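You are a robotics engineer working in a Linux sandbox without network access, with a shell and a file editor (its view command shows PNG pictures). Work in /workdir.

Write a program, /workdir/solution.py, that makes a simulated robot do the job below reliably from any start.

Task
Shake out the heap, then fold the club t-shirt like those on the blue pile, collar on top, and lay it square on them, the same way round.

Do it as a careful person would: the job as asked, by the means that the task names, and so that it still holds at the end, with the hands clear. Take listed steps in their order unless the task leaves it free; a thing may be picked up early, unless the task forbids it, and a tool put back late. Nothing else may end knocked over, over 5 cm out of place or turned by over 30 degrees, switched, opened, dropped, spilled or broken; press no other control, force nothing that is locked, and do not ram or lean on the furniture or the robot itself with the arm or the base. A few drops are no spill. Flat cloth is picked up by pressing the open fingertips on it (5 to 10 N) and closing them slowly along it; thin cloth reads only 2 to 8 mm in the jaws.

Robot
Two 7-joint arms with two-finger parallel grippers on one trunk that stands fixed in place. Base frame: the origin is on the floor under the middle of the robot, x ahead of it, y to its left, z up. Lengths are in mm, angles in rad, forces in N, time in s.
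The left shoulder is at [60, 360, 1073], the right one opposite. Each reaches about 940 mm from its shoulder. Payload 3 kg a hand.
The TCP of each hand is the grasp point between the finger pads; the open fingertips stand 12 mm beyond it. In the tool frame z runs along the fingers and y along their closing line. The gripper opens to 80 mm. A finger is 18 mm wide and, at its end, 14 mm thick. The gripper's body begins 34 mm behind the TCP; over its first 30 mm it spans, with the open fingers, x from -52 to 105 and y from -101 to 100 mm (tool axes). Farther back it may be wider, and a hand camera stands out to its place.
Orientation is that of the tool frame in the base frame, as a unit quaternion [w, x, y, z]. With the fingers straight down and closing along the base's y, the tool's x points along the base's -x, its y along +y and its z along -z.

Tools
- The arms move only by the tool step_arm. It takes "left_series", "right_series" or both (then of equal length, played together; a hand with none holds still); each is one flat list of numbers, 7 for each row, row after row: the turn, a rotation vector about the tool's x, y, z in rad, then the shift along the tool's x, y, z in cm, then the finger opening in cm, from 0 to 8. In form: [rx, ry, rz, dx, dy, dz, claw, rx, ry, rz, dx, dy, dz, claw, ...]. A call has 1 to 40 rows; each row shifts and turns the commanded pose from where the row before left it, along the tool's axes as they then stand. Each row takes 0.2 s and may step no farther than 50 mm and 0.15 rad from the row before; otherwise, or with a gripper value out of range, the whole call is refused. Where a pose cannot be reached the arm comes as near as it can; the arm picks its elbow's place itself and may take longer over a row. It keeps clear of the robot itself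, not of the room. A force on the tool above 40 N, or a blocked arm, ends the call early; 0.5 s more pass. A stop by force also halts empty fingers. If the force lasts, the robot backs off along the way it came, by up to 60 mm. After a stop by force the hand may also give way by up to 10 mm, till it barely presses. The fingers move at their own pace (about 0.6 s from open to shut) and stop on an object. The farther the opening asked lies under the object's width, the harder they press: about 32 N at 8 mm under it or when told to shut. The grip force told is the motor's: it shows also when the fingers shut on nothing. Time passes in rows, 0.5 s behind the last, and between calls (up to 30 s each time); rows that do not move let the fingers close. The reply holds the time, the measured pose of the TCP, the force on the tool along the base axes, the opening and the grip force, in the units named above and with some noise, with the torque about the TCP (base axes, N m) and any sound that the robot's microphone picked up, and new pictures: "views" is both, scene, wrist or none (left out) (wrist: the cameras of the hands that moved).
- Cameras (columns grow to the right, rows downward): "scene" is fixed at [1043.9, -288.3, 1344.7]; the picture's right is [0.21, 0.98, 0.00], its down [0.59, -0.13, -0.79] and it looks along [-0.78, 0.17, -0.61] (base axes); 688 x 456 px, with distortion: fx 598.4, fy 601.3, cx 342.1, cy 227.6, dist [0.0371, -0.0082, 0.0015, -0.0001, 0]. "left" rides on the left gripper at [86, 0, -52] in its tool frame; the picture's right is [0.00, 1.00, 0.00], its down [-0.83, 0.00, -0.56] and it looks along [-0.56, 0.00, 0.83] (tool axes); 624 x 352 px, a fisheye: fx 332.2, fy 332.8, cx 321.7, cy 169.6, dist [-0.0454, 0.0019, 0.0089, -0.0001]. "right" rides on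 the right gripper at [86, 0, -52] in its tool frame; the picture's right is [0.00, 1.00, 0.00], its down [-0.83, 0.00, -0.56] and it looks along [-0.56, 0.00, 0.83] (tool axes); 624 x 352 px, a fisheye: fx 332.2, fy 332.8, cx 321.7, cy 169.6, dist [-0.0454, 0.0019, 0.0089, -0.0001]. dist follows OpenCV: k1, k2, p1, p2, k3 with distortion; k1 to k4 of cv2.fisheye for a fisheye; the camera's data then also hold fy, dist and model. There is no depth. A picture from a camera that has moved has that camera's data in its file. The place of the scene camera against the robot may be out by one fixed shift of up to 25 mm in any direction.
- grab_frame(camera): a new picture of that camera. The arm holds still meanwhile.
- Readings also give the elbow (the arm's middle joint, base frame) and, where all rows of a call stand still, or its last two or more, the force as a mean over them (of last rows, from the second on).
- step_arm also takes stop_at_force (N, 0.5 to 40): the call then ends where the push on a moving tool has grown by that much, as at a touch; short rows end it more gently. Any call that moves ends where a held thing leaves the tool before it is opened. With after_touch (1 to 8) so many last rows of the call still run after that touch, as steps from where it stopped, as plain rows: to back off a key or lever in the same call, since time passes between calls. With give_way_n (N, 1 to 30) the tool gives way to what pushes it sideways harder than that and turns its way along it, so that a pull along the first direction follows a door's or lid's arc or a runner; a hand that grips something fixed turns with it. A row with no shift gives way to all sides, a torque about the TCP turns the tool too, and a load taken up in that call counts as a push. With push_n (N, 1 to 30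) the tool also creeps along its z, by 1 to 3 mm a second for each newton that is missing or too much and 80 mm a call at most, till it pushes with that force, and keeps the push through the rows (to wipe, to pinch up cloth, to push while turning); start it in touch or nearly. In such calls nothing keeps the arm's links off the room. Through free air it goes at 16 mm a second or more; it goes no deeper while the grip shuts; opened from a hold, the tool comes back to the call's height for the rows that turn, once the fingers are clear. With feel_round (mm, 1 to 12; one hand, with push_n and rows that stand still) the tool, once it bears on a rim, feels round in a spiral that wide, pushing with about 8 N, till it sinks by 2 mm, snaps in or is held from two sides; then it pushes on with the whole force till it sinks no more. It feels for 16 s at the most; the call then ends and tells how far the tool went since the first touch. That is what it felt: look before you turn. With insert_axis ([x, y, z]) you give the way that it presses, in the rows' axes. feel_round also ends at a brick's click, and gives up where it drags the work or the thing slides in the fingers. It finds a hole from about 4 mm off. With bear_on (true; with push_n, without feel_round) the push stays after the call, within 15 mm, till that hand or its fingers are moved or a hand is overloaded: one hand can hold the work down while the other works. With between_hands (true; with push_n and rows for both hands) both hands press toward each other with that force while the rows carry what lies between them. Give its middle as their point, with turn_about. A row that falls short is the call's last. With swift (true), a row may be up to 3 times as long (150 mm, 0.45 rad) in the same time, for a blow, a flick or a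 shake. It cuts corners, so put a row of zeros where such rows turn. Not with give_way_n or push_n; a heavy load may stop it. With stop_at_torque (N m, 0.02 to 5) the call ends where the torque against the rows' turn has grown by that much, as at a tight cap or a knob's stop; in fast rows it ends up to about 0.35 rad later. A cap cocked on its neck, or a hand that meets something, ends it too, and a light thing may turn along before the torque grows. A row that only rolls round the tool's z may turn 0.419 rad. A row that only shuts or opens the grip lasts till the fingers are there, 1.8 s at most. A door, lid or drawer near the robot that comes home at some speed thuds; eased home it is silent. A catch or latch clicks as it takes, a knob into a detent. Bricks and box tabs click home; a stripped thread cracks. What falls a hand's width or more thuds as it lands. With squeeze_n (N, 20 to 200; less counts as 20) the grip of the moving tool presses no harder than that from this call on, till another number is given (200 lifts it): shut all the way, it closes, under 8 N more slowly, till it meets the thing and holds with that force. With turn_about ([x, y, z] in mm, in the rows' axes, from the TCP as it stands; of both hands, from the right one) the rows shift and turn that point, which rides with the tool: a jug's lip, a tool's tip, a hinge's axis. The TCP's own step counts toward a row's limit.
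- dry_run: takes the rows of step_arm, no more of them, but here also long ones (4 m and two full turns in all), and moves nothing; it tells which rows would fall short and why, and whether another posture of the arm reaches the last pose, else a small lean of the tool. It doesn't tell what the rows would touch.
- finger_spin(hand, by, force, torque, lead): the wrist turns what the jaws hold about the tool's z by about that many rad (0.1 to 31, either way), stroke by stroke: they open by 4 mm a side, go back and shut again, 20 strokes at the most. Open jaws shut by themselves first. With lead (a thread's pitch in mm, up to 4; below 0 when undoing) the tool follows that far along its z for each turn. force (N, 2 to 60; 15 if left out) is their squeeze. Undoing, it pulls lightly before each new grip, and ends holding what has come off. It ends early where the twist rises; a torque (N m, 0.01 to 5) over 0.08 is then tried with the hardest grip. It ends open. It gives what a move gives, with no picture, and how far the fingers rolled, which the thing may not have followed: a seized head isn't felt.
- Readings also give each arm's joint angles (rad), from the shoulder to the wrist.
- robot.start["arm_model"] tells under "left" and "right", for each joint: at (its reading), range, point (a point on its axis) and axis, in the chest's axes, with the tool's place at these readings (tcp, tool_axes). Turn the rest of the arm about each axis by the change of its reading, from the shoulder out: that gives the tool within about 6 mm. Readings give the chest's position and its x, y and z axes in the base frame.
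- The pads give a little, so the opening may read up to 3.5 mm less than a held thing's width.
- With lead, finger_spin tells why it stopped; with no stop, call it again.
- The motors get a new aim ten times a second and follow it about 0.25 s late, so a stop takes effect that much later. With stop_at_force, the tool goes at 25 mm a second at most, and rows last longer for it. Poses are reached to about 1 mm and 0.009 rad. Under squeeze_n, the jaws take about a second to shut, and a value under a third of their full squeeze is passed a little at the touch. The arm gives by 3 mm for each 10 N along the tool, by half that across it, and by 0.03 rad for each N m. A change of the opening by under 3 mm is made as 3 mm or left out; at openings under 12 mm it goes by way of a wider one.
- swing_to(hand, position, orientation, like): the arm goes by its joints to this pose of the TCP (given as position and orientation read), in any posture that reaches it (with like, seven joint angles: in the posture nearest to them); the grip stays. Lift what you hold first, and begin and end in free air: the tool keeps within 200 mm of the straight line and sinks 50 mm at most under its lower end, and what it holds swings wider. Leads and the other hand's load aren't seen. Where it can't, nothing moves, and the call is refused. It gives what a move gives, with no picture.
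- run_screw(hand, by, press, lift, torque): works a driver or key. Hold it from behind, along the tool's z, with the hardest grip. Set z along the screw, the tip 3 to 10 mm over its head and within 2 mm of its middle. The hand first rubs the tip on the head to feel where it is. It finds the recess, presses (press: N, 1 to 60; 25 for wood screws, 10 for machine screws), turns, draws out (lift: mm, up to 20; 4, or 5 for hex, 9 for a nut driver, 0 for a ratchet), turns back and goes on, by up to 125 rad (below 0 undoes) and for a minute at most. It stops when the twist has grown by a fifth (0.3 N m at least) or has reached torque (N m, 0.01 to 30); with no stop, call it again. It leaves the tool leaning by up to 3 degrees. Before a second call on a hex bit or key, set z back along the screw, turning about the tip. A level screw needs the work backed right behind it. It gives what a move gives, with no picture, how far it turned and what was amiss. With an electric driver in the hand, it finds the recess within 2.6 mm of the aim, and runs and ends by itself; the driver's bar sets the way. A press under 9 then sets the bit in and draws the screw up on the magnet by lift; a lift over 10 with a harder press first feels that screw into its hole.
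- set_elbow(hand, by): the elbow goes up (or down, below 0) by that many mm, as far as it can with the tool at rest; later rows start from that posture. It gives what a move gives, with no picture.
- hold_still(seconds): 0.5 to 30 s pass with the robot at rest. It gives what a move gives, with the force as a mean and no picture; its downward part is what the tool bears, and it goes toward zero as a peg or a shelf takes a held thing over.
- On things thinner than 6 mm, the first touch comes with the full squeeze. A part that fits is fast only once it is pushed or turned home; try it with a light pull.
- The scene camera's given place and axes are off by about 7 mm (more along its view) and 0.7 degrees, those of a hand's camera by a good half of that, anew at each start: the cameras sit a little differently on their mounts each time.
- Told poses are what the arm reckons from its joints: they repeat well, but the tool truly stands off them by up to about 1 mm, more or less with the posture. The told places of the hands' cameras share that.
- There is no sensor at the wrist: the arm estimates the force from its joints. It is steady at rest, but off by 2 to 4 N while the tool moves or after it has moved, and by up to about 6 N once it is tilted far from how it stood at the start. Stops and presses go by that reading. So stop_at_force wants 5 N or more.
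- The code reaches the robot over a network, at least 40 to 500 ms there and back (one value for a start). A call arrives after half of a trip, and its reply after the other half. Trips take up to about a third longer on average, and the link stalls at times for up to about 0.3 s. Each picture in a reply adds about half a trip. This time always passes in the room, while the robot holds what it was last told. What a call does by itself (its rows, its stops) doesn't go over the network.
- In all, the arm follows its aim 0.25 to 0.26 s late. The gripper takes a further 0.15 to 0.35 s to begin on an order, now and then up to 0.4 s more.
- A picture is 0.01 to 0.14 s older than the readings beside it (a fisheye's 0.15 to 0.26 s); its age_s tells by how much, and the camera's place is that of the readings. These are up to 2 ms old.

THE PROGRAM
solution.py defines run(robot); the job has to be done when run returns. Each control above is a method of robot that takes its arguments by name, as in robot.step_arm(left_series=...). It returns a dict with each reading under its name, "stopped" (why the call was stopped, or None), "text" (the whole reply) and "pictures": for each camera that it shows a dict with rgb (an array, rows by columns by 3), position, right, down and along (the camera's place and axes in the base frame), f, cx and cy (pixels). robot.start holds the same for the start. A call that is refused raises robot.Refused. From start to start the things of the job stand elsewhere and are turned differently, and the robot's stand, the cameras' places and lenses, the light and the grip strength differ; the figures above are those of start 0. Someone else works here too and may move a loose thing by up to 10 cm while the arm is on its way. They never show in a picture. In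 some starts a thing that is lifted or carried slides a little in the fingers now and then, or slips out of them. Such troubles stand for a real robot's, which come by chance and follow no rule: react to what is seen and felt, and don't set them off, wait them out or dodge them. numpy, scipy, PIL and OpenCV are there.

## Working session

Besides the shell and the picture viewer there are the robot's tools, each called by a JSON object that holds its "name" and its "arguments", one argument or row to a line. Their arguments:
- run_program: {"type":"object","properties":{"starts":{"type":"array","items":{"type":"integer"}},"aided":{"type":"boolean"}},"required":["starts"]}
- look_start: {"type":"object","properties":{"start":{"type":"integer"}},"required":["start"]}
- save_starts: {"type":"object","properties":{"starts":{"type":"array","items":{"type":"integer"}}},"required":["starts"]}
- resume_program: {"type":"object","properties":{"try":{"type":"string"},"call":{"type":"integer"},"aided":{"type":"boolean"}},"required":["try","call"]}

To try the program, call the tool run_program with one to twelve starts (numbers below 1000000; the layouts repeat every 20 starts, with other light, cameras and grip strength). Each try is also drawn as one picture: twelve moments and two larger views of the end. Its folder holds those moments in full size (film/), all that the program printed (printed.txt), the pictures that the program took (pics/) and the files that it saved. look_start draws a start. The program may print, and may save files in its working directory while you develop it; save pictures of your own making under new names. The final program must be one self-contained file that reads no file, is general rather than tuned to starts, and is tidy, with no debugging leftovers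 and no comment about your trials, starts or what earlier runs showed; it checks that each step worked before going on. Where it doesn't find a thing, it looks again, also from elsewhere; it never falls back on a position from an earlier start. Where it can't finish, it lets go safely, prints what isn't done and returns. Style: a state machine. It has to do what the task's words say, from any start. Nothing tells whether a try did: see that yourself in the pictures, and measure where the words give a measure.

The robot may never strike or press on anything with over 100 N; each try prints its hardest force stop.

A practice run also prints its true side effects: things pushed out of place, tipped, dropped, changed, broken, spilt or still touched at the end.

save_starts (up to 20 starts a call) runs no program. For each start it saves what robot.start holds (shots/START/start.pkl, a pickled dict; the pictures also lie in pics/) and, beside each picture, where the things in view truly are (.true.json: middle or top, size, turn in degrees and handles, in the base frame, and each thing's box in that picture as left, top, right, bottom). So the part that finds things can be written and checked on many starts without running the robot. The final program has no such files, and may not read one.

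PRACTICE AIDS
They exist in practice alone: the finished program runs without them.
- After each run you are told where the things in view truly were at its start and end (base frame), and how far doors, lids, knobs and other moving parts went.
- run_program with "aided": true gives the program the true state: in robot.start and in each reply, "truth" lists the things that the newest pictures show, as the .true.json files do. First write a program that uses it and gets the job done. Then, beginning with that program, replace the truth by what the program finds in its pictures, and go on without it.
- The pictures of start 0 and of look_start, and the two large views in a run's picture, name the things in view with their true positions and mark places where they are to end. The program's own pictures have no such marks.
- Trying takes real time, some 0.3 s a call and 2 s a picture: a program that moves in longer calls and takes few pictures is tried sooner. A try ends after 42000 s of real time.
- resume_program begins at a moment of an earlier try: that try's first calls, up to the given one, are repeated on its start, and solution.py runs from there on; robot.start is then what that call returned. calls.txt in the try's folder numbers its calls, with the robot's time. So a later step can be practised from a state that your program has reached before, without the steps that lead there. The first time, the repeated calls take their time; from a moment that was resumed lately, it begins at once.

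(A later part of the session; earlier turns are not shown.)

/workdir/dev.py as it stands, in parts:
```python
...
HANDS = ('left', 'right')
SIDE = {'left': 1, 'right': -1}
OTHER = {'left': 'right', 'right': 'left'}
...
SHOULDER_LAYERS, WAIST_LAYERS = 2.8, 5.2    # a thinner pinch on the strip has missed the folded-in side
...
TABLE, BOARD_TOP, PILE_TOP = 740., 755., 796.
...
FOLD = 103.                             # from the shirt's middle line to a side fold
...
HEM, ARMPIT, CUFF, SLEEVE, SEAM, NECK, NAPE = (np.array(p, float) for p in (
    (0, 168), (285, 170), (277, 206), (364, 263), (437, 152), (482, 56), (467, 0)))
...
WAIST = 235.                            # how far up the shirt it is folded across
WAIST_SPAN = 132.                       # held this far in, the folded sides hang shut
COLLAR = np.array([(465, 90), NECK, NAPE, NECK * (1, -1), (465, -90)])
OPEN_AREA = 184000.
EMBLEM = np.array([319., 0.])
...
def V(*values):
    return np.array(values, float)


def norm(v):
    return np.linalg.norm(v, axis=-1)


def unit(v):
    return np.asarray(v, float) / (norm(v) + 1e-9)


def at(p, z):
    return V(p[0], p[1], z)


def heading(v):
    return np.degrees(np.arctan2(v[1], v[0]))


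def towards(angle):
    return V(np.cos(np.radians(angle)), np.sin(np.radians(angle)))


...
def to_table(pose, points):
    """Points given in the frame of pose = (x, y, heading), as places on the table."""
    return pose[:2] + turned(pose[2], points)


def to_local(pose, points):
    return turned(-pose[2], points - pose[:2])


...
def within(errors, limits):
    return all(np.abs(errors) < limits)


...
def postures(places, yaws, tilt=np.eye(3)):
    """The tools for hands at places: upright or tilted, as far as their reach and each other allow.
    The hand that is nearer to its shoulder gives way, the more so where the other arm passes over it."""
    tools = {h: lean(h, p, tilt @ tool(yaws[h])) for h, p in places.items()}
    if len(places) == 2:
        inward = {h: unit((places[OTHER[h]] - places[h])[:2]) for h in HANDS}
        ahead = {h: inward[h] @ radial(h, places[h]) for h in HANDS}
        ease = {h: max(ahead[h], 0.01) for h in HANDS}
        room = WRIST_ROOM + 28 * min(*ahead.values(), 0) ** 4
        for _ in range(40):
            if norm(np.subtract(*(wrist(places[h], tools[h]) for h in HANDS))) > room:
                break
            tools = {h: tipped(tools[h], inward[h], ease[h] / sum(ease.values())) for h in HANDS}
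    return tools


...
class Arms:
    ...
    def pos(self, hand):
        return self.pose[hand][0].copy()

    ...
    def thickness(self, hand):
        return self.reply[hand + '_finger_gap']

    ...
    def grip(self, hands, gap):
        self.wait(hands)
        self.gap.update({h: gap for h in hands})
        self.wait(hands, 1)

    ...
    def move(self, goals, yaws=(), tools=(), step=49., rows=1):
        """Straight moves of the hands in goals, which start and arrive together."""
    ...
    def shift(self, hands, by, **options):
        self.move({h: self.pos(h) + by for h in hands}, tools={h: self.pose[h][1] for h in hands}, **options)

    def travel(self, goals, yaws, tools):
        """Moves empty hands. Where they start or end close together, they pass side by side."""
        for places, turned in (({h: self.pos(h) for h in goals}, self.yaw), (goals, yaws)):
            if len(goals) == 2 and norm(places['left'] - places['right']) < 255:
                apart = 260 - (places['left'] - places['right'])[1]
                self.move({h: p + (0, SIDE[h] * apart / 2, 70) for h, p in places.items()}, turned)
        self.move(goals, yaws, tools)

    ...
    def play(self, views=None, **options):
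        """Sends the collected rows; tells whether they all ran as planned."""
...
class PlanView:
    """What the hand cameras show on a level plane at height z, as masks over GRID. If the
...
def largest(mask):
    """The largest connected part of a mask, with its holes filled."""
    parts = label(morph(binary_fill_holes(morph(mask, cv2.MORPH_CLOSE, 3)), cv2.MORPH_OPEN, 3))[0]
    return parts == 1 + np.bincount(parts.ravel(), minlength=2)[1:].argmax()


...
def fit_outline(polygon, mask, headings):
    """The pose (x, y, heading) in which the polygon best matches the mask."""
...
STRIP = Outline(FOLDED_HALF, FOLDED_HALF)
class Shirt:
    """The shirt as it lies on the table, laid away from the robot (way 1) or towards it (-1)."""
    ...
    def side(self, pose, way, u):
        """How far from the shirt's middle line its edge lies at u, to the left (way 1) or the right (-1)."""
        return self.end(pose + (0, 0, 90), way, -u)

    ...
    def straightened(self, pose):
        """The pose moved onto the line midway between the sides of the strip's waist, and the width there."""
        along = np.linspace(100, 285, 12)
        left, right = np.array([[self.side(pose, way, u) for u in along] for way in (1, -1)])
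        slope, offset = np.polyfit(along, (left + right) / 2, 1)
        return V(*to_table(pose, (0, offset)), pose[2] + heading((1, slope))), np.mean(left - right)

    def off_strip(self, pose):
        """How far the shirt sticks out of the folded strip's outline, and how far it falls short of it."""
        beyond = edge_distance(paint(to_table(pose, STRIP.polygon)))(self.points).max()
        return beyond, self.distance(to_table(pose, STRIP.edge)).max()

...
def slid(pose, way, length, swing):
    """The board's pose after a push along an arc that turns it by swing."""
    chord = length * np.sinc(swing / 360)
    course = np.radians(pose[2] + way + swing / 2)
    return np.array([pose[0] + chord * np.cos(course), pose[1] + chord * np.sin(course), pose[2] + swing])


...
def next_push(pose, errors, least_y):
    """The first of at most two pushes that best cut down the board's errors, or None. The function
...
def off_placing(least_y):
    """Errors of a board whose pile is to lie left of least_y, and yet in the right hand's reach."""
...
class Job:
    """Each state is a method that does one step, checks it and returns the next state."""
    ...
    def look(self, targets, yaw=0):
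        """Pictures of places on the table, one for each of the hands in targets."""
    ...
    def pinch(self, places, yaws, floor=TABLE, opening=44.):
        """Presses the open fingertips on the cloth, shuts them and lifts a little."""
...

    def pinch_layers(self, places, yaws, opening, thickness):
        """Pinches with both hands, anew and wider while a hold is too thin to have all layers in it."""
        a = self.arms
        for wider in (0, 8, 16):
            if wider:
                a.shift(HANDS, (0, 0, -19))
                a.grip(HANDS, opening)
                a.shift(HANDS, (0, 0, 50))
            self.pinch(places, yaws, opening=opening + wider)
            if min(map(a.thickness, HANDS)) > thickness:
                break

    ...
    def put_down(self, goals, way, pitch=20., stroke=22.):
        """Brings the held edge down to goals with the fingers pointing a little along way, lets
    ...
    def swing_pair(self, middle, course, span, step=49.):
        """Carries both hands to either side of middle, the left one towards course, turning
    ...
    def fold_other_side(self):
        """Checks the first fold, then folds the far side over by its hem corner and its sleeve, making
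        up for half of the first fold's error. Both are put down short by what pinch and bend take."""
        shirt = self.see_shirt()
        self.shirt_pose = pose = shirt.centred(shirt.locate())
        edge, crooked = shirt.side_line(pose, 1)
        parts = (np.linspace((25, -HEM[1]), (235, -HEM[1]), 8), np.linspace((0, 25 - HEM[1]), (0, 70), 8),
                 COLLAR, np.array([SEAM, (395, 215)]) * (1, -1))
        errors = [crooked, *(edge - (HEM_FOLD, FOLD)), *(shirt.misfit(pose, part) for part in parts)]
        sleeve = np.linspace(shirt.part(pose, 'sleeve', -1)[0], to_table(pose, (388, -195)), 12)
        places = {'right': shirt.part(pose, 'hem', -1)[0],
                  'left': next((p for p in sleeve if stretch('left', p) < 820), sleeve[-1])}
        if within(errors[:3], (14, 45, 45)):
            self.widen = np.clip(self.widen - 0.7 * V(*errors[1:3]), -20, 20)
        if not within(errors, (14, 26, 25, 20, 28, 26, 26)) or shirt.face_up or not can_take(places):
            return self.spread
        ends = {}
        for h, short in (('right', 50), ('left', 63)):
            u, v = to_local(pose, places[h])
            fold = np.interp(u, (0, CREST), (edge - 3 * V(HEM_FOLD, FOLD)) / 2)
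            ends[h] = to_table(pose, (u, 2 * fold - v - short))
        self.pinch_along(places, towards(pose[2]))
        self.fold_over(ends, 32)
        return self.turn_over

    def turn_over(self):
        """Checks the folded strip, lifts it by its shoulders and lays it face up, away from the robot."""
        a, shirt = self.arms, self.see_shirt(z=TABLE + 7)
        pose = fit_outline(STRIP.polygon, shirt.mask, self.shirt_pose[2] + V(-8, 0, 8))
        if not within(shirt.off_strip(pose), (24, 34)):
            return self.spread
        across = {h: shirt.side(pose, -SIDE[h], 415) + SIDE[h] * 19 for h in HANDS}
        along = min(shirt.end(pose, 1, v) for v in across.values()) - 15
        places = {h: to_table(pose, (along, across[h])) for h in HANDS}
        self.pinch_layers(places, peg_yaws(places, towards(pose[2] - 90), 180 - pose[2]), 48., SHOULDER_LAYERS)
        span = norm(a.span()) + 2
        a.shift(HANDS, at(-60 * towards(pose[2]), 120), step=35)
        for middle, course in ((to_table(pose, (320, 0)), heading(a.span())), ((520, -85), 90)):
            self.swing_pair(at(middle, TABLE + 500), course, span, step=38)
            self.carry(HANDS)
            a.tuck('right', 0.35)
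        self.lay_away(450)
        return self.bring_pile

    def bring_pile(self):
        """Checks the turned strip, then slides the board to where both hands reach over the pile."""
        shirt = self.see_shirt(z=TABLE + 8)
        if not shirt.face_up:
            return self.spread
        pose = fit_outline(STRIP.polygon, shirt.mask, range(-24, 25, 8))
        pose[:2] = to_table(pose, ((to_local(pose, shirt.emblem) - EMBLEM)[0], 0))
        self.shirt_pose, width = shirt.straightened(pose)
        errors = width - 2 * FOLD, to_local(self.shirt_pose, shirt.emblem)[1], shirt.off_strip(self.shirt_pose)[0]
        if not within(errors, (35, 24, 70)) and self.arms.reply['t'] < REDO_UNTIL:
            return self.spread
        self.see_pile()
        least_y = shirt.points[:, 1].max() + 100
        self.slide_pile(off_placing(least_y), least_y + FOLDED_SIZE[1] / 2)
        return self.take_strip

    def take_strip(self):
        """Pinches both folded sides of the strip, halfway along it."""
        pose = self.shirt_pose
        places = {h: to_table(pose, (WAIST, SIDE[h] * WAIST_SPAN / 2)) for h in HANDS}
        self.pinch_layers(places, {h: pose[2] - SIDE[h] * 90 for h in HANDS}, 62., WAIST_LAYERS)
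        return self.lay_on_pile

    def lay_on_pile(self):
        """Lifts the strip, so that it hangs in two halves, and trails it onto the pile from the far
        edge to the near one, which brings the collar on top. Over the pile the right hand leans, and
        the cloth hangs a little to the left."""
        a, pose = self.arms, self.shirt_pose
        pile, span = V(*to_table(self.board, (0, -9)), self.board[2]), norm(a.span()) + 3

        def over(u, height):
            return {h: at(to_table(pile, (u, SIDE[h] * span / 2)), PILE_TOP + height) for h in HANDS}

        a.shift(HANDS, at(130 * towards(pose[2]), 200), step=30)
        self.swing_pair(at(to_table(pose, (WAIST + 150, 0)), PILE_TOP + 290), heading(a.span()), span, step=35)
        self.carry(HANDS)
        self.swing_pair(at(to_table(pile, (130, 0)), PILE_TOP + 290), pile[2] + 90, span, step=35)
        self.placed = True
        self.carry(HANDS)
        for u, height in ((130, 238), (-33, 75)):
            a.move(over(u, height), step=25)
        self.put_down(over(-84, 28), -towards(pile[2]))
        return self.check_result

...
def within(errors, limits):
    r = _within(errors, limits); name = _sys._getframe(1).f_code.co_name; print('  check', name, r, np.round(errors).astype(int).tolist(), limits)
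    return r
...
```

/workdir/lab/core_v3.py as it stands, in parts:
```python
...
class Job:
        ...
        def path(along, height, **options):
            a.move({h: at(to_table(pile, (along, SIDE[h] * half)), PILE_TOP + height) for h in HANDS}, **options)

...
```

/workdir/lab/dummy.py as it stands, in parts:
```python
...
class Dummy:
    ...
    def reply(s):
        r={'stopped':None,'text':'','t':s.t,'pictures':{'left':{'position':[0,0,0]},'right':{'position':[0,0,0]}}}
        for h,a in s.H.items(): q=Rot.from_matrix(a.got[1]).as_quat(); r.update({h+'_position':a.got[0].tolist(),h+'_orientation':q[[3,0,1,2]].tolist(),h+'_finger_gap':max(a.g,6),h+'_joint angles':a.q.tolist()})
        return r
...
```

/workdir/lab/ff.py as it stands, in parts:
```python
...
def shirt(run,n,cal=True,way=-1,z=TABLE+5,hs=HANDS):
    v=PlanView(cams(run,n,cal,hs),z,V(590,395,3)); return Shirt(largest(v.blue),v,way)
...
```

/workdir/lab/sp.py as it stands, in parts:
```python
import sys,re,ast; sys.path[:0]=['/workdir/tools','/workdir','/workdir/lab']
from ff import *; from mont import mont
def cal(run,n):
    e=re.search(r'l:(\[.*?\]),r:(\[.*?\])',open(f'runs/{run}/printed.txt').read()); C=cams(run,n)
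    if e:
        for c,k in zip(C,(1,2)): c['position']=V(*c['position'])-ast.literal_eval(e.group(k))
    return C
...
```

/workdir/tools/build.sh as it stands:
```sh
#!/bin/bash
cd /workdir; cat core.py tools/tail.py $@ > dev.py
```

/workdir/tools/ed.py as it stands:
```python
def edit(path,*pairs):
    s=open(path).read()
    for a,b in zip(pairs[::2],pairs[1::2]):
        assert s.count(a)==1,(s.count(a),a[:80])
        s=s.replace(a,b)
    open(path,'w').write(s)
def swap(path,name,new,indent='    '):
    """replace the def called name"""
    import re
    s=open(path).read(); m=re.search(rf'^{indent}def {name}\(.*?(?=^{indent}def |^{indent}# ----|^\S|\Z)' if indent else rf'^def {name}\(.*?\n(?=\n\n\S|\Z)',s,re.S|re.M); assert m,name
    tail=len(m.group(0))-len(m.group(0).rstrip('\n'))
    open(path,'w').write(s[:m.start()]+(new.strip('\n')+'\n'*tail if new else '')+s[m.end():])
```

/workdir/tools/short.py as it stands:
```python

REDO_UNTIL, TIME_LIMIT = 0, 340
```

View /workdir/view/b.png

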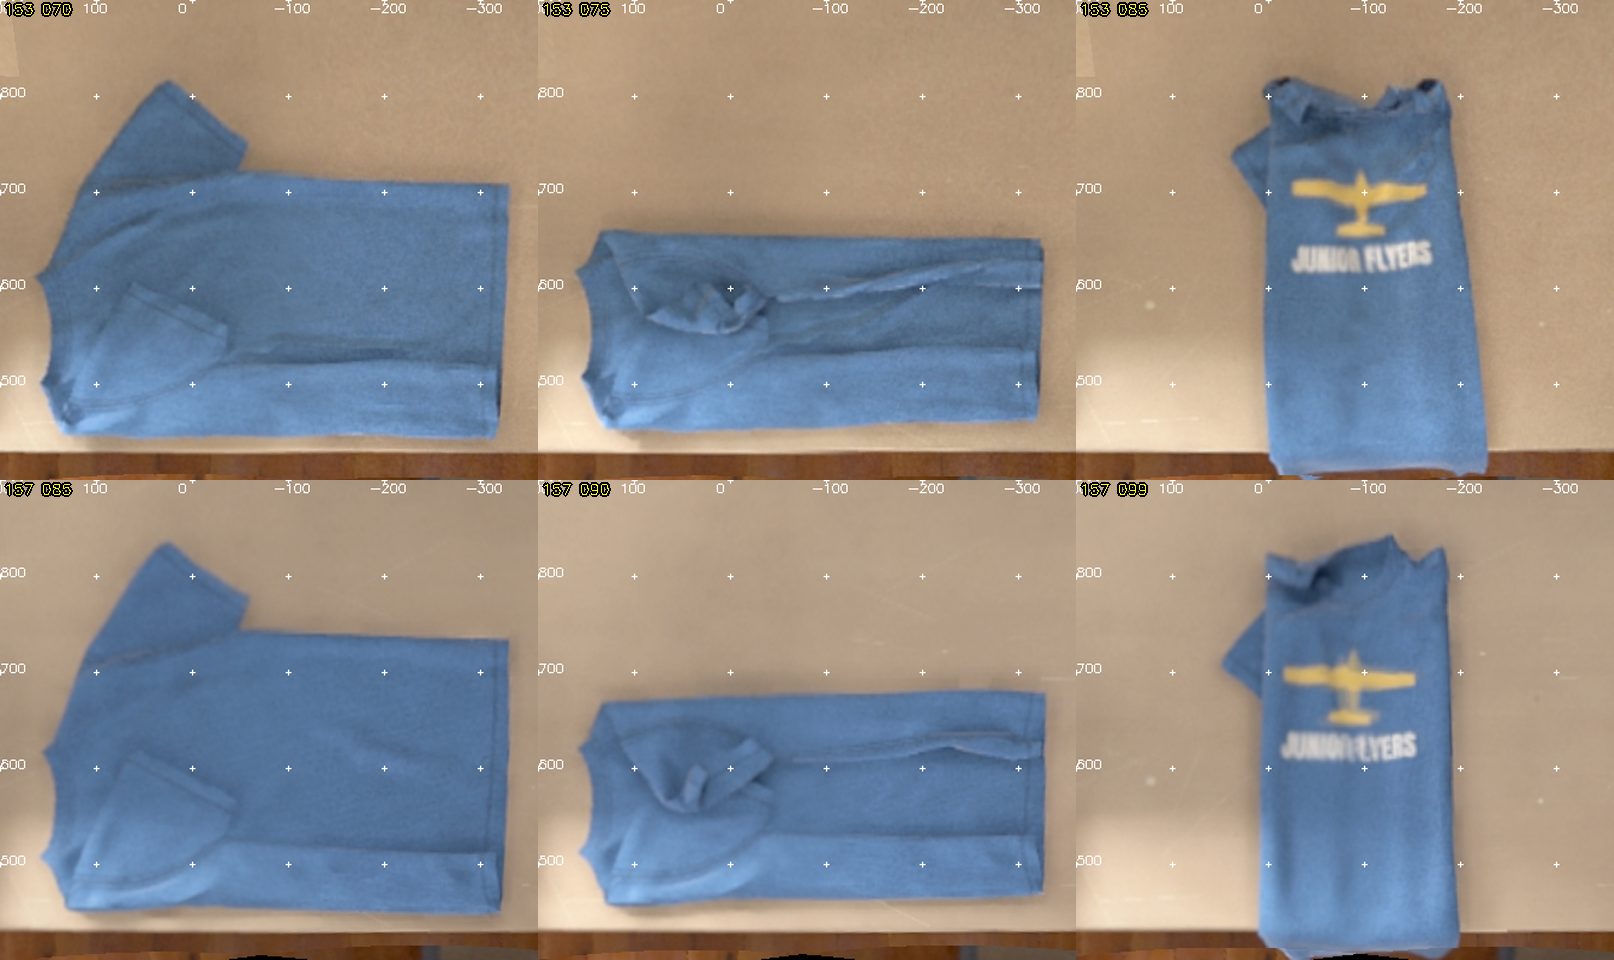

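View /workdir/view/a.png

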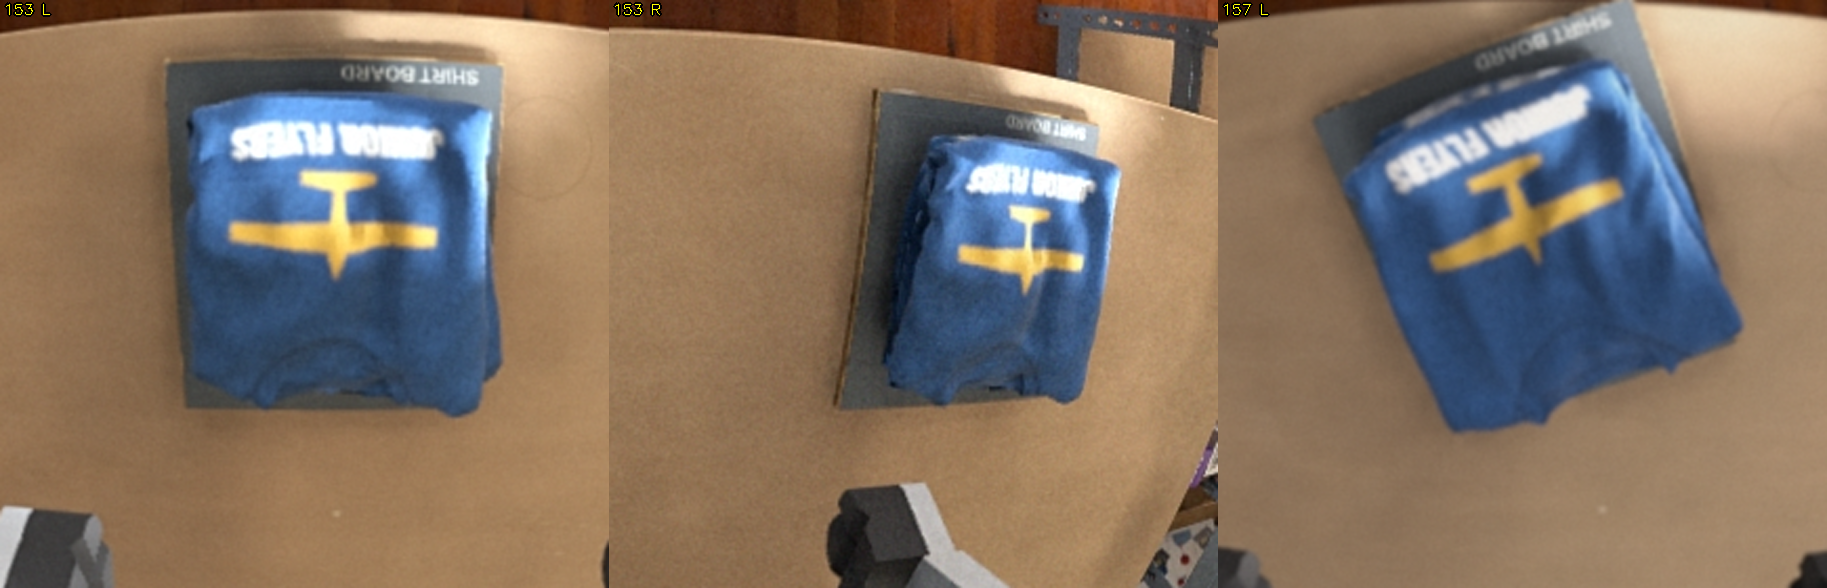

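```bash
cd /workdir; cat > lab/mk17.py <<'EOF'
import sys,shutil; sys.path.insert(0,'/workdir/tools')
from ed import *
shutil.copy('lab/core_v16.py','core.py'); P='core.py'
edit(P,
"WAIST_SPAN = 132.                       # held this far in, the folded sides hang shut\n",
"WAIST_SPANS = (106., 134.)              # least and most distance between the hands there\n"
"FLAP_HOLD = 20.                         # held this near its edge, a folded-in side hangs shut\n",
"within(errors, (14, 26, 25, 20, 28, 26, 26))","within(errors, (14, 30, 25, 20, 28, 26, 26))",
"within(shirt.off_strip(pose), (24, 34))","within(shirt.off_strip(pose), (28, 34))",
'''        """The pose moved onto the line midway between the sides of the strip's waist, and the width there."""''',
'''        """The pose moved onto the line midway between the sides of the folded strip."""''',
"""        left, right = np.array([[self.side(pose, way, u) for u in along] for way in (1, -1)])
        slope, offset = np.polyfit(along, (left + right) / 2, 1)
        return V(*to_table(pose, (0, offset)), pose[2] + heading((1, slope))), np.mean(left - right)
""",'''        slope, offset = np.polyfit(along, [(self.side(pose, 1, u) + self.side(pose, -1, u)) / 2 for u in along], 1)
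        return V(*to_table(pose, (0, offset)), pose[2] + heading((1, slope)))

    def waist(self, pose):
        """The width of the face-up strip at its waist, and how far the emblem lies to the left of its middle."""
        return self.side(pose, 1, WAIST) - self.side(pose, -1, WAIST), to_local(pose, self.emblem)[1]
''',
"""        self.shirt_pose, width = shirt.straightened(pose)
        errors = width - 2 * FOLD, to_local(self.shirt_pose, shirt.emblem)[1], shirt.off_strip(self.shirt_pose)[0]
        if not within(errors, (35, 24, 70)) and""","""        self.shirt_pose = pose = shirt.straightened(pose)
        errors = *(shirt.waist(pose) - V(2 * FOLD, 0)), shirt.off_strip(pose)[0]
        if not within(errors, (32, 24, 70)) and""",
"""        pile, span = V(*to_table(self.board, (0, -9)), self.board[2]), norm(a.span()) + 3
""","""        aside = to_local(pose, (a.pos('right') + a.span() / 2)[:2])[1]
        pile, span = V(*to_table(self.board, (0, aside - 11)), self.board[2]), norm(a.span()) + 3
""",
"(WAIST + 150, 0)","(WAIST + 150, aside)")
swap(P,'pinch_layers','''
    def pinch_layers(self, places, yaws, opening, thickness, outward=0.):
        """Pinches with both hands. While a hold is too thin to have all layers in it, they pinch anew
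        and wider, that hand farther outward."""
        a = self.arms
        for wider in (0, 8, 16):
            if wider:
                a.shift(HANDS, (0, 0, -19))
                a.grip(HANDS, opening)
                a.shift(HANDS, (0, 0, 50))
            self.pinch(places, yaws, opening=opening + wider)
            thin = [h for h in HANDS if a.thickness(h) <= thickness]
            if not thin:
                break
            places = {h: p + (h in thin) * outward * unit(p - places[OTHER[h]]) for h, p in places.items()}
''')
swap(P,'take_strip','''
    def take_strip(self):
        """Pinches the strip halfway along it, near the edges of the sides that are folded in beneath.
        The narrower the strip is on a side, the farther in that edge lies."""
        pose = self.shirt_pose
        width, aside = self.shirt.waist(pose)
        span = np.clip(2 * (width - HEM[1] + FLAP_HOLD), *WAIST_SPANS)
        places = {h: to_table(pose, (WAIST, SIDE[h] * span / 2 - np.clip(aside, -9, 9))) for h in HANDS}
        self.pinch_layers(places, {h: pose[2] - SIDE[h] * 90 for h in HANDS}, 62., WAIST_LAYERS, 9)
        return self.lay_on_pile
''')
EOF
python3 lab/mk17.py; awk 'length>120' core.py
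cat > lab/st.py <<'EOF'
from sp import *
for run,n in (('031_start148','078'),('031_start152','088'),('033_start153','085'),('033_start157','099'),('028_start129','102'),('028_start129','156'),('028_start138','126'),('028_start138','178')):
    C=cal(run,n); v=PlanView(C,TABLE+8,V(575,400,0)); s=Shirt(largest(v.cloth),v)
    pose=fit_outline(STRIP.polygon,s.mask,range(-24,25,8))
    pose[:2]=to_table(pose,((to_local(pose,s.emblem)-EMBLEM)[0],0))
    p2=s.straightened(pose); w,a=s.waist(p2)
    print(run,n,np.round(p2),'w',round(w),'aside',round(a),'span',np.clip(2*(w-168+20),106,134).round())
EOF
python3 lab/st.py
cat > tools/air.py <<'EOF'

def run(robot):
    j = Job(robot); a = j.arms
    j.look({'left': (630, 30), 'right': (630, -230)})
    for y, board in ((-100, V(657, 279, -9)), (-125, V(597, 277, 4))):
        pose = V(375, y, 2); span = 106
        places = {h: at(to_table(pose, (WAIST, SIDE[h] * span / 2)), TABLE + 12) for h in HANDS}
        yaws = {h: pose[2] - SIDE[h] * 90 for h in HANDS}; tools = postures(places, yaws)
        print('leans', [round(np.degrees(np.arccos(-tools[h][2, 2]))) for h in HANDS])
        a.gap.update(dict.fromkeys(HANDS, 62.))
        a.travel({h: p + (0, 0, 200) for h, p in places.items()}, yaws, tools); print(a.play(), a.reply['text'][:300])
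        a.grip(HANDS, 0.)
        a.shift(HANDS, at(130 * towards(pose[2]), 60), step=30)
        pile = V(*to_table(board, (0, -5)), board[2]); span += 3
        j.swing_pair(at(to_table(pose, (WAIST + 150, 0)), PILE_TOP + 290), heading(a.span()), span, step=35); print(a.play())
        j.swing_pair(at(to_table(pile, (130, 0)), PILE_TOP + 290), pile[2] + 90, span, step=35); print(a.play(), [round(np.degrees(np.arccos(-a.pose[h][1][2, 2]))) for h in HANDS])
        over = lambda u, height: {h: at(to_table(pile, (u, SIDE[h] * span / 2)), PILE_TOP + height) for h in HANDS}
        for u, height in ((130, 238), (-33, 75)): a.move(over(u, height), step=25)
        j.carry = lambda hands: print(a.play(), [round(np.degrees(np.arccos(-a.pose[h][1][2, 2]))) for h in HANDS])
        j.put_down(over(-84, 36), -towards(pile[2])); print(a.play())
        j.look({'left': board[:2], 'right': (600, -190)})
EOF
tools/build.sh tools/air.py; cp dev.py solution.py
```

```text
031_start148 078 [ 385. -113.    2.] w 217 aside 5 span 134.0
031_start152 088 [ 372. -104.    2.] w 199 aside 4 span 106.0
033_start153 085 [ 373. -119.    3.] w 202 aside 7 span 109.0
033_start157 099 [365. -94.   1.] w 194 aside 10 span 106.0
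028_start129 102 [367. -96.   1.] w 188 aside -2 span 106.0
028_start129 156 [ 379. -125.    4.] w 210 aside 11 span 125.0
028_start138 126 [ 355. -101.    2.] w 197 aside -8 span 106.0
028_start138 178 [371. -82.  -1.] w 202 aside 13 span 109.0
```

{"name": "run_program", "arguments": {
  "starts": [0],
  "aided": true
}}

```text
start 0: the program crashed; ended at 15 s after 4 calls; force stops 0; side effects: none; picture: runs/034_start0/film.png
truly, at the start (base frame, mm): club t-shirt middle [621.0, -220.0, 775.0], its own corners (two of the hem, then the upper outer ends) [[702.0, -225.0, 742.0], [626.0, -243.0, 741.0], [604.0, -122.0, 741.0], [682.0, -293.0, 743.0]], the middle of its top edge [530.0, -167.0, 741.0], 17% lying open; folded club t-shirt middle [639.0, 104.0, 786.0], turned -105.0 degrees; folded club t-shirt middle [637.0, 106.0, 765.0], turned -108.0 degrees; shirt board middle [636.0, 106.0, 747.0], turned -106.0 degrees; parts box middle [458.0, -678.0, 1120.0], turned 178.0 degrees; parts box middle [462.0, -685.0, 1060.0], turned -174.0 degrees; parts box middle [452.0, -683.0, 1012.0], turned -177.0 degrees; parts box middle [461.0, -677.0, 972.0], turned -177.0 degrees; parts box middle [685.0, -681.0, 1050.0], turned -178.0 degrees
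truly, at the end (base frame, mm): club t-shirt middle [621.0, -220.0, 775.0], its own corners (two of the hem, then the upper outer ends) [[702.0, -225.0, 742.0], [626.0, -243.0, 741.0], [604.0, -122.0, 741.0], [682.0, -293.0, 743.0]], the middle of its top edge [530.0, -167.0, 741.0], 17% lying open; folded club t-shirt middle [639.0, 104.0, 786.0], turned -105.0 degrees; folded club t-shirt middle [637.0, 106.0, 765.0], turned -108.0 degrees; shirt board middle [636.0, 106.0, 747.0], turned -106.0 degrees
 #1 look n6 3+1.4 l[539,30,1212]e0 g79.9 q0.1,0.1,1.7 r[540,-230,1213]e1 g79.9 q0.1,0.1,1.6 
leans [26, 14]
 #2 run n16 8+1.8 l[608,-39,952]e0 g62.2 q0.4,0.4,0.6 r[612,-144,952]e1 g62.2 q0.2,0.3,0.7 
True t: 7.6
left_position: [607.9, -38.6, 952.0]
left_orientation: [0.162, 0.676, 0.701, -0.157]
left_contact_force: [0.0, 1.2, 0.3]
left_wrist_torque: [0.04, -0.06, 0.03]
left_finger_gap: 62.2
left_grip_force: 0.2
left_joint angles: [0.201, 0.456, 0.412, 1.897, 0.36, 0.593, -1.258]
left_elbow: [256.1, 2
 #3 run n9 11+1.8 l[758,-32,1085]e1 g0.0 q0.3,0.2,0.8 r[762,-140,1085]e2 g0.0 q0.2,0.1,1.3 
True
 #4 run n10 15+1.6 l[793,306,1086]e1 g0.0 q0.1,-0.1,1.4 r[776,199,1086]e1 g0.0 q-0.0,0.0,0.2 
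solution.py:1378: RuntimeWarning: invalid value encountered in arccos
  j.swing_pair(at(to_table(pile, (130, 0)), PILE_TOP + 290), pile[2] + 90, span, step=35); print(a.play(), [round(np.degrees(np.arccos(-a.pose[h][1][2, 2]))) for h in HANDS])
Traceback (most recent call last):
  File "solution.py", line 1378, in run
    j.swing_pair(at(to_table(pile, (130, 0)), PILE_TOP + 290), pile[2] + 90, span, step=35); print(a.play(), [round(np.degrees(np.arccos(-a.pose[h][1][2, 2]))) for h in HANDS])
                                                                                                              ~~~~~^^^^^^^^^^^^^^^^^^^^^^^^^^^^^^^^^^^^^^^^^^^^
ValueError: cannot convert float NaN to integer
```

```bash
cd /workdir; python3 - <<'EOF'
import sys; sys.path.insert(0,'/workdir/tools')
from ed import *
edit('core.py',"ease = {h: max(ahead[h], 0.01) for h in HANDS}","ease = {h: max(ahead[h] + 0.35, 0.01) for h in HANDS}")
EOF
sed -i 's/np.arccos(-a.pose\[h\]\[1\]\[2, 2\])/np.arccos(min(1, -a.pose[h][1][2, 2]))/g; s/, a.reply\[.text.\]\[:300\]//' tools/air.py
cat lab/vk2.py | head -70; timeout 100 python3 lab/vk2.py 2>&1 | tail -10; tools/build.sh tools/air.py; cp dev.py solution.py
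```

```text
import sys,types; sys.path[:0]=['/workdir','/workdir/lab']
import core as m, numpy as np
from dummy import Dummy
V=m.V
def fake(pose,poly,up,way=-1):
    mask=m.paint(m.to_table(pose,poly))&m.ON_TABLE; y=m.paint(m.to_table(pose,m.rectangle((30,100))+m.EMBLEM))&up
    return m.Shirt(mask,types.SimpleNamespace(yellow=y),way)
narrow=m.STRIP.polygon*(1,.93)
for SY in (m.STRIP_Y,):
  m.STRIP_Y=SY
  for x,ang in ((547,89),(535,87)):
    r=Dummy(); j=m.Job(r); a=j.arms; j.board=V(600,290,0); y=SY-232
    S=[fake(V(590,-322,90),m.OPEN.polygon,True),fake(V(x,y,ang),m.outline(m.FOLDED_HALF,m.OPEN_HALF),False),fake(V(x+8,y,90),m.STRIP.polygon,False),fake(V(350,-100,1),narrow,True,1)]
    def see(**k): j.look({'left':(630,30),'right':(630,-230)}); j.shirt=S.pop(0); return j.shirt
    j.see_shirt=see; j.see_pile=lambda: j.look({'left':j.board[:2],'right':(600,-190)}); j.slide_pile=lambda *a: None
    pin=j.pinch
    def pinch(places,*k,**kw): print('   pinch',{h:p.round() for h,p in places.items()}); pin(places,*k,**kw)
    j.pinch=pinch
    s=j.spread
    while s.__name__!='check_result':
        r.log.clear(); n=s.__name__; s=s(); print(SY,n,'->',s.__name__,*r.log)
   pinch {'right': array([ 686., -308.]), 'left': array([704., 116.])}
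-95.0 fold_first_side -> fold_other_side [n17 cl54@0] [n29 cl205@0 LOW762]
   pinch {'right': array([ 687., -320.]), 'left': array([794.,  19.])}
-95.0 fold_other_side -> turn_over [n17 cl40@16 LOW762] [n18 cl47@0 LOW761] [n11 cl127@7]
   pinch {'left': array([627., 129.]), 'right': array([459., 129.])}
-95.0 turn_over -> bring_pile [n18 cl40@17] [n32 cl27@23 LOW736] [n14 cl25@13] [n12 cl23@7] [n22 cl22@21 LOW762]
-95.0 bring_pile -> take_strip [n21 cl22@0 LOW762] [n7 cl77@0]
   pinch {'left': array([584., -44.]), 'right': array([ 586., -150.])}
-95.0 take_strip -> lay_on_pile [n20 cl19@18 LOW746]
-95.0 lay_on_pile -> check_result [n12 cl19@1] [n11 cl20@9] [n16 cl20@9]
```

{"name": "run_program", "arguments": {
  "starts": [0],
  "aided": true
}}

```text
start 0: the program ran to its end; ended at 51 s after 15 calls; force stops 0; side effects: none; picture: runs/035_start0/film.png
truly, at the start (base frame, mm): club t-shirt middle [621.0, -220.0, 775.0], its own corners (two of the hem, then the upper outer ends) [[702.0, -225.0, 742.0], [626.0, -243.0, 741.0], [604.0, -122.0, 741.0], [682.0, -293.0, 743.0]], the middle of its top edge [530.0, -167.0, 741.0], 17% lying open; folded club t-shirt middle [639.0, 104.0, 786.0], turned -105.0 degrees; folded club t-shirt middle [637.0, 106.0, 765.0], turned -108.0 degrees; shirt board middle [636.0, 106.0, 747.0], turned -106.0 degrees; parts box middle [458.0, -678.0, 1120.0], turned 178.0 degrees; parts box middle [462.0, -685.0, 1060.0], turned -174.0 degrees; parts box middle [452.0, -683.0, 1012.0], turned -177.0 degrees; parts box middle [461.0, -677.0, 972.0], turned -177.0 degrees; parts box middle [685.0, -681.0, 1050.0], turned -178.0 degrees
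truly, at the end (base frame, mm): club t-shirt middle [621.0, -220.0, 775.0], its own corners (two of the hem, then the upper outer ends) [[702.0, -225.0, 742.0], [626.0, -243.0, 741.0], [604.0, -122.0, 741.0], [682.0, -293.0, 743.0]], the middle of its top edge [530.0, -167.0, 741.0], 17% lying open
 #1 look n6 2+0.8 l[539,30,1212]e1 g79.9 q0.1,0.1,1.7 r[540,-229,1212]e1 g79.9 q0.1,0.1,1.6 
leans [23, 16]
 #2 run n15 6+1.2 l[608,-38,952]e0 g62.2 q0.4,0.3,0.6 r[612,-145,952]e1 g62.2 q0.2,0.3,0.7 
True
 #3 run n9 10+1.9 l[758,-31,1086]e1 g0.0 q0.3,0.1,0.8 r[762,-140,1086]e1 g0.0 q0.2,0.1,1.3 
True
 #4 run n10 13+1.0 l[792,307,1085]e1 g0.0 q0.2,-0.1,1.4 r[776,201,1086]e1 g0.0 q0.0,-0.0,0.2 
True [0, 58]
 #5 <lambda> n16 17+0.9 l[581,341,832]e1 g0.0 q0.1,-0.0,1.0 r[564,234,832]e1 g0.0 q0.6,0.3,0.5 
True [21, 38]
 #6 run n5 19+1.2 l[555,345,927]e1 g31.8 q0.1,0.0,1.2 r[538,238,928]e0 g31.8 q0.6,0.3,0.6 
True
 #7 look n18 24+0.9 l[566,279,1212]e1 g79.9 q0.3,0.0,1.7 r[510,-190,1212]e0 g79.9 q0.0,0.1,1.6 
  swing right [ 0.04 -0.14  0.27  1.83  0.09  1.63  0.3 ]
leans [24, 15]
 #9 run n15 29+0.8 l[608,-64,952]e0 g61.8 q0.6,0.1,0.6 r[612,-170,953]e1 g62.2 q0.3,0.3,0.7 
True
 #10 run n9 33+2.0 l[758,-56,1086]e1 g0.0 q0.5,-0.1,0.8 r[762,-166,1087]e1 g0.0 q0.2,0.1,1.3 
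True
 #11 run n12 37+1.5 l[722,336,1086]e1 g0.0 q0.4,-0.1,1.2 r[732,226,1086]e2 g0.0 q0.1,-0.1,0.4 
True [1, 47]
 #12 <lambda> n16 42+1.6 l[509,320,832]e1 g0.0 q0.5,0.1,0.8 r[518,212,833]e1 g0.0 q0.6,0.2,0.8 
True [24, 34]
 #13 run n5 44+1.4 l[482,319,928]e1 g31.8 q0.5,0.2,1.1 r[492,209,928]e1 g31.8 q0.6,0.2,0.9 
True
 #14 look n18 49+0.9 l[506,277,1212]e0 g79.9 q0.8,0.2,1.7 r[509,-190,1213]e1 g79.9 q0.1,0.1,1.6 
  swing left [-0.27 -0.23  0.39  1.91  0.1   1.64  0.09]
```

```bash
cd /workdir; python3 - <<'EOF'
import sys; sys.path.insert(0,'/workdir/tools')
from ed import *
edit('core.py',"least_y = shirt.points[:, 1].max() + 100","least_y = to_table(pose, (WAIST, FOLD))[1] + 103")
EOF
python3 - <<'EOF'
import sys; sys.path.insert(0,'/workdir')
from core import *
for y in (-95,-110,-80):
  for b in (V(614,383,-1),V(597,379,-1),V(660,390,-8),V(590,400,10)):
    ly=y+103+103; e=off_placing(ly); out=[]
    for _ in range(3):
        p=next_push(b,e,ly+107)
        if p is None: break
        b=slid(b,*p); out.append((np.round(p).tolist(),b.round().tolist()))
    print(y,out,np.round(e(*b),1))
EOF
timeout 100 python3 lab/vk2.py 2>&1 | tail -3; cp core.py lab/core_v17.py; tools/build.sh tools/short.py; cp dev.py solution.py
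```

```text
-95 [([-90.0, 144.0, 0.0], [611.0, 239.0, -1.0])] [0. 0. 0.]
-95 [([-90.0, 126.0, 0.0], [595.0, 253.0, -1.0])] [0. 0. 0.]
-95 [([-90.0, 144.0, 0.0], [640.0, 247.0, -8.0])] [0.3 0.2 0.3]
-95 [([-90.0, 162.0, -10.0], [604.0, 239.0, -0.0])] [0. 0. 0.]
-110 [([-90.0, 144.0, 0.0], [611.0, 239.0, -1.0])] [0. 0. 0.]
-110 [([-90.0, 126.0, 0.0], [595.0, 253.0, -1.0])] [0. 0. 0.]
-110 [([-90.0, 144.0, 0.0], [640.0, 247.0, -8.0])] [0.3 0.  0.3]
-110 [([-90.0, 162.0, -10.0], [604.0, 239.0, -0.0])] [0. 0. 0.]
-80 [([-90.0, 126.0, 0.0], [612.0, 257.0, -1.0])] [0.3 0.  0. ]
-80 [([-90.0, 126.0, 0.0], [595.0, 253.0, -1.0])] [0. 0. 0.]
-80 [([-90.0, 126.0, 0.0], [642.0, 265.0, -8.0])] [0.6 0.  0.3]
-80 [([-90.0, 144.0, -9.0], [604.0, 257.0, 1.0])] [0.2 0.  0. ]
   pinch {'left': array([584., -44.]), 'right': array([ 586., -150.])}
-95.0 take_strip -> lay_on_pile [n20 cl19@18 LOW746]
-95.0 lay_on_pile -> check_result [n12 cl19@1] [n11 cl20@9] [n16 cl20@9]
```

{"name": "run_program", "arguments": {
  "starts": [165,170]
}}

```text
start 165: the program ran to its end; ended at 441 s after 103 calls; force stops 0; side effects: none; picture: runs/036_start165/film.png
truly, at the start (base frame, mm): club t-shirt middle [639.0, -200.0, 775.0], its own corners (two of the hem, then the upper outer ends) [[558.0, -196.0, 742.0], [634.0, -177.0, 741.0], [655.0, -298.0, 741.0], [578.0, -127.0, 743.0]], the middle of its top edge [730.0, -253.0, 741.0], 17% lying open; folded club t-shirt middle [648.0, 165.0, 786.0], turned -105.0 degrees; parts box middle [461.0, -677.0, 972.0], turned -177.0 degrees; parts box middle [452.0, -683.0, 1012.0], turned -178.0 degrees; folded club t-shirt middle [647.0, 166.0, 765.0], turned -108.0 degrees; parts box middle [685.0, -681.0, 1050.0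], turned -178.0 degrees; parts box middle [689.0, -678.0, 1002.0], turned -179.0 degrees; shirt board middle [646.0, 167.0, 747.0], turned -106.0 degrees; parts box middle [682.0, -684.0, 967.0], turned -180.0 degrees
truly, at the end (base frame, mm): club t-shirt middle [619.0, 173.0, 809.0], its own corners (two of the hem, then the upper outer ends) [[735.0, 224.0, 805.0], [691.0, 73.0, 799.0], [658.0, 135.0, 810.0], [696.0, 228.0, 814.0]], the middle of its top edge [732.0, 151.0, 800.0], 30% lying open; folded club t-shirt middle [627.0, 169.0, 786.0], turned -100.0 degrees
74]e1 g2.5 q0.3,-0.3,0.6 r[469,118,779]e4 g4.0 q-0.3,-0.9,0.2 
 #81 pinch n20 359+6.6 l[632,122,774]e1 g6.5 q0.3,-0.4,0.6 r[469,118,780]e4 g4.3 q-0.3,-1.0,0.3 
 #82 turn_over n14 362+0.6 l[636,-7,1240]e1 g6.5 q0.5,-0.2,1.6 r[473,-14,1242]e3 g4.3 q-0.2,-0.5,1.0 
  swing right [ 0.53 -0.3   0.23  2.1  -0.35  0.96  0.89]
 #84 turn_over n12 367+0.7 l[519,-3,1239]e1 g4.3 q0.4,0.2,1.3 r[520,-166,1239]e1 g4.3 q-0.4,0.1,1.4 
  swing right [ 0.13 -0.24  0.18  1.91  0.21  1.41 -1.29]
 #86 put_down n22 374+0.7 l[778,-3,765]e1 g4.3 q0.1,-0.1,0.3 r[777,-166,766]e3 g4.3 q0.1,0.1,0.2 
== turn_over -> bring_pile t374 r6142
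 #87 look n21 380+1.9 l[539,31,1212]e1 g79.9 q0.0,0.1,1.7 r[538,-231,1213]e1 g79.9 q-0.1,0.0,1.6 
  swing left [0.32 0.2  0.28 1.44 0.05 1.68 0.61]
  swing right [-0.01 -0.08  0.24  1.76  0.06  1.64  0.23]
  check bring_pile True [10, 3, 22] (32, 24, 70)
 #90 look n9 386+0.8 l[534,393,1212]e1 g79.9 q-0.0,-0.0,1.6 r[510,-190,1212]e1 g79.9 q0.3,0.1,1.6 
  swing left [-0.27 -0.14  0.19  1.83  0.01  1.65 -0.09]
  board [624. 393.   7.] []
 #92 push n20 392+0.7 l[635,462,831]e3 g79.9 q0.2,0.5,0.7 r[400,-370,1120]e0 g79.9 q0.1,0.0,1.2 
 #93 push n2 396+3.7 l[623,551,830]e0 g79.9 q0.1,0.4,0.8 
 #94 push n11 399+0.6 l[656,390,829]e1 g79.9 q0.2,0.4,0.7 
 #95 look n15 402+0.5 l[538,228,1210]e4 g79.9 q0.4,0.1,1.6 r[510,-189,1213]e1 g79.9 q0.3,0.1,1.6 
  board [630. 237.  -3.] []
== bring_pile -> take_strip t402 r6294
 #96 pinch n20 412+6.1 l[624,-40,774]e4 g6.8 q0.6,-0.4,0.4 r[639,-175,776]e2 g6.8 q0.4,-0.1,0.5 
== take_strip -> lay_on_pile t412 r6446
 #97 lay_on_pi n12 416+0.8 l[772,-24,1085]e1 g6.8 q0.6,-0.3,0.8 r[787,-161,1087]e1 g6.8 q0.4,-0.1,1.3 
 #98 lay_on_pi n9 418+0.6 l[763,288,1088]e3 g6.8 q0.6,-0.3,1.3 r[757,151,1087]e2 g6.5 q0.3,-0.2,0.6 
 #99 put_down n16 422+0.6 l[550,298,826]e4 g7.2 q0.6,-0.2,0.9 r[544,160,825]e3 g6.5 q0.6,0.1,0.8 
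== lay_on_pile -> check_result t422 r6644
 #100 look n22 428+1.8 l[540,238,1213]e1 g79.6 q1.1,0.2,1.7 r[511,-189,1213]e2 g79.9 q0.3,0.1,1.6 
  swing left [-0.25 -0.09  0.45  1.77  0.09  1.64  0.2 ]
  check check_result True [1, 13, 1, 22, 3, -2, 2] (22, 22, 30, 30, 22, 22, 15)
== check_result -> return_pile t430 r6726
 #102 push n29 437+1.0 l[687,318,862]e2 g79.6 q0.2,0.6,1.0 r[401,-369,1120]e2 g79.9 q0.0,0.0,1.2 
 #103 look n15 440+0.6 l[530,167,1212]e1 g79.6 q0.4,0.1,1.6 r[510,-189,1213]e2 g79.9 q0.3,0.1,1.6 
  board [622. 170. -11.] []
  check return_pile True [1, 0, 0] (1.6, 1.6, 2)
== return_pile -> None t440 r6780

start 170: the program ran to its end; ended at 508 s after 110 calls; force stops 0; side effects: none; picture: runs/036_start170/film.png
truly, at the start (base frame, mm): club t-shirt middle [639.0, -200.0, 775.0], its own corners (two of the hem, then the upper outer ends) [[558.0, -195.0, 742.0], [634.0, -177.0, 741.0], [656.0, -298.0, 741.0], [578.0, -127.0, 743.0]], the middle of its top edge [730.0, -253.0, 741.0], 17% lying open; parts box middle [452.0, -683.0, 1012.0], turned -177.0 degrees; parts box middle [462.0, -685.0, 1060.0], turned -174.0 degrees; parts box middle [461.0, -677.0, 972.0], turned -177.0 degrees; folded club t-shirt middle [682.0, 128.0, 786.0], turned -64.0 degrees; folded club t-shirt middle [679.0, 131.0, 765.0], turned -66.0 degrees; shirt board middle [679.0, 128.0, 747.0], turned -65.0 degrees; parts box middle [685.0, -681.0, 1050.0], turned -178.0 degrees; parts box middle [689.0, -678.0, 1002.0], turned -179.0 degrees; parts box middle [682.0, -683.0, 967.0], turned -180.0 degrees
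truly, at the end (base frame, mm): club t-shirt middle [667.0, 120.0, 809.0], its own corners (two of the hem, then the upper outer ends) [[727.0, 241.0, 800.0], [792.0, 75.0, 797.0], [712.0, 147.0, 803.0], [708.0, 183.0, 809.0]], the middle of its top edge [785.0, 163.0, 798.0], 31% lying open; folded club t-shirt middle [669.0, 130.0, 786.0], turned -65.0 degrees
-0.31  0.16  2.11 -0.38  0.97  0.92]
 #88 turn_over n12 413+1.2 l[520,-3,1240]e0 g4.5 q0.4,0.2,1.3 r[520,-167,1240]e1 g4.2 q-0.5,0.0,1.4 
  swing right [ 0.14 -0.24  0.17  1.91  0.21  1.41 -1.29]
 #90 put_down n22 421+1.0 l[778,-5,765]e3 g4.5 q0.1,-0.1,0.3 r[780,-168,767]e3 g4.2 q0.1,0.1,0.2 
== turn_over -> bring_pile t421 r6306
 #91 look n21 426+1.5 l[541,31,1212]e2 g79.6 q-0.0,0.1,1.7 r[540,-231,1213]e1 g79.6 q-0.1,0.0,1.6 
  swing left [0.38 0.19 0.21 1.44 0.07 1.67 0.59]
  swing right [ 0.1  -0.08  0.14  1.77  0.05  1.64  0.24]
  check bring_pile True [3, 7, 42] (32, 24, 70)
 #94 look n9 434+1.3 l[514,391,1216]e3 g79.6 q-0.1,-0.0,1.6 r[509,-190,1213]e1 g79.6 q0.2,0.1,1.6 
  swing left [-0.3  -0.21  0.21  1.9   0.02  1.64 -0.09]
  board [604. 392.   6.] []
 #96 push n20 441+1.1 l[615,456,829]e3 g79.6 q0.2,0.5,0.7 r[399,-370,1120]e1 g79.6 q-0.0,-0.0,1.3 
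 #97 push n2 446+4.4 l[605,550,830]e1 g79.6 q0.1,0.4,0.8 
 #98 push n11 449+0.9 l[634,407,830]e0 g79.6 q0.2,0.4,0.7 
 #99 look n15 453+1.0 l[518,250,1215]e3 g79.6 q0.3,0.1,1.6 r[509,-189,1213]e1 g79.6 q0.2,0.1,1.6 
  board [610. 252.  -3.] []
== bring_pile -> take_strip t453 r6456
 #100 pinch n20 464+6.8 l[602,-52,778]e3 g7.0 q0.6,-0.3,0.4 r[605,-168,776]e4 g7.4 q0.3,0.2,0.4 
== take_strip -> lay_on_pile t464 r6634
 #101 lay_on_pi n12 467+1.0 l[752,-43,1088]e2 g6.9 q0.7,-0.2,0.8 r[757,-164,1085]e2 g7.4 q0.3,0.0,1.3 
 #102 lay_on_pi n10 470+1.0 l[742,288,1086]e2 g6.9 q0.6,-0.2,1.3 r[735,168,1087]e3 g7.4 q0.2,-0.1,0.6 
 #103 put_down n16 474+1.2 l[528,297,824]e2 g6.9 q0.6,-0.1,0.9 r[520,178,827]e5 g7.4 q0.6,0.2,0.7 
== lay_on_pile -> check_result t474 r6903
 #104 look n23 480+1.6 l[520,251,1212]e1 g79.8 q1.1,0.3,1.7 r[509,-190,1214]e1 g80.0 q0.2,0.1,1.6 
  swing left [-0.28 -0.17  0.45  1.85  0.11  1.64  0.15]
  check check_result True [5, 22, 7, 22, 4, -7, 1] (22, 22, 30, 30, 22, 22, 15)
== check_result -> return_pile t483 r6995
 #106 push n31 491+1.2 l[550,256,861]e2 g79.8 q0.5,1.2,0.5 r[400,-369,1121]e2 g80.0 q-0.0,-0.0,1.3 
 #107 look n18 495+1.0 l[536,110,1212]e1 g79.8 q0.8,0.0,1.6 r[509,-190,1213]e1 g80.0 q0.2,0.1,1.6 
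  swing left [0.08 0.05 0.38 1.62 0.07 1.65 0.46]
  board [623. 112.  15.] []
 #109 push n27 504+1.3 l[398,449,1119]e2 g79.8 q-0.1,-0.1,1.2 r[529,10,863]e4 g80.0 q0.3,-1.0,0.2 
 #110 look n12 508+1.0 l[583,131,1212]e1 g79.8 q0.3,0.0,1.7 r[512,-192,1211]e4 g80.0 q0.5,0.1,1.6 
  board [667. 126.  23.] []
  check return_pile True [1, 0, 0] (1.6, 1.6, 2)
== return_pile -> None t508 r7112
```

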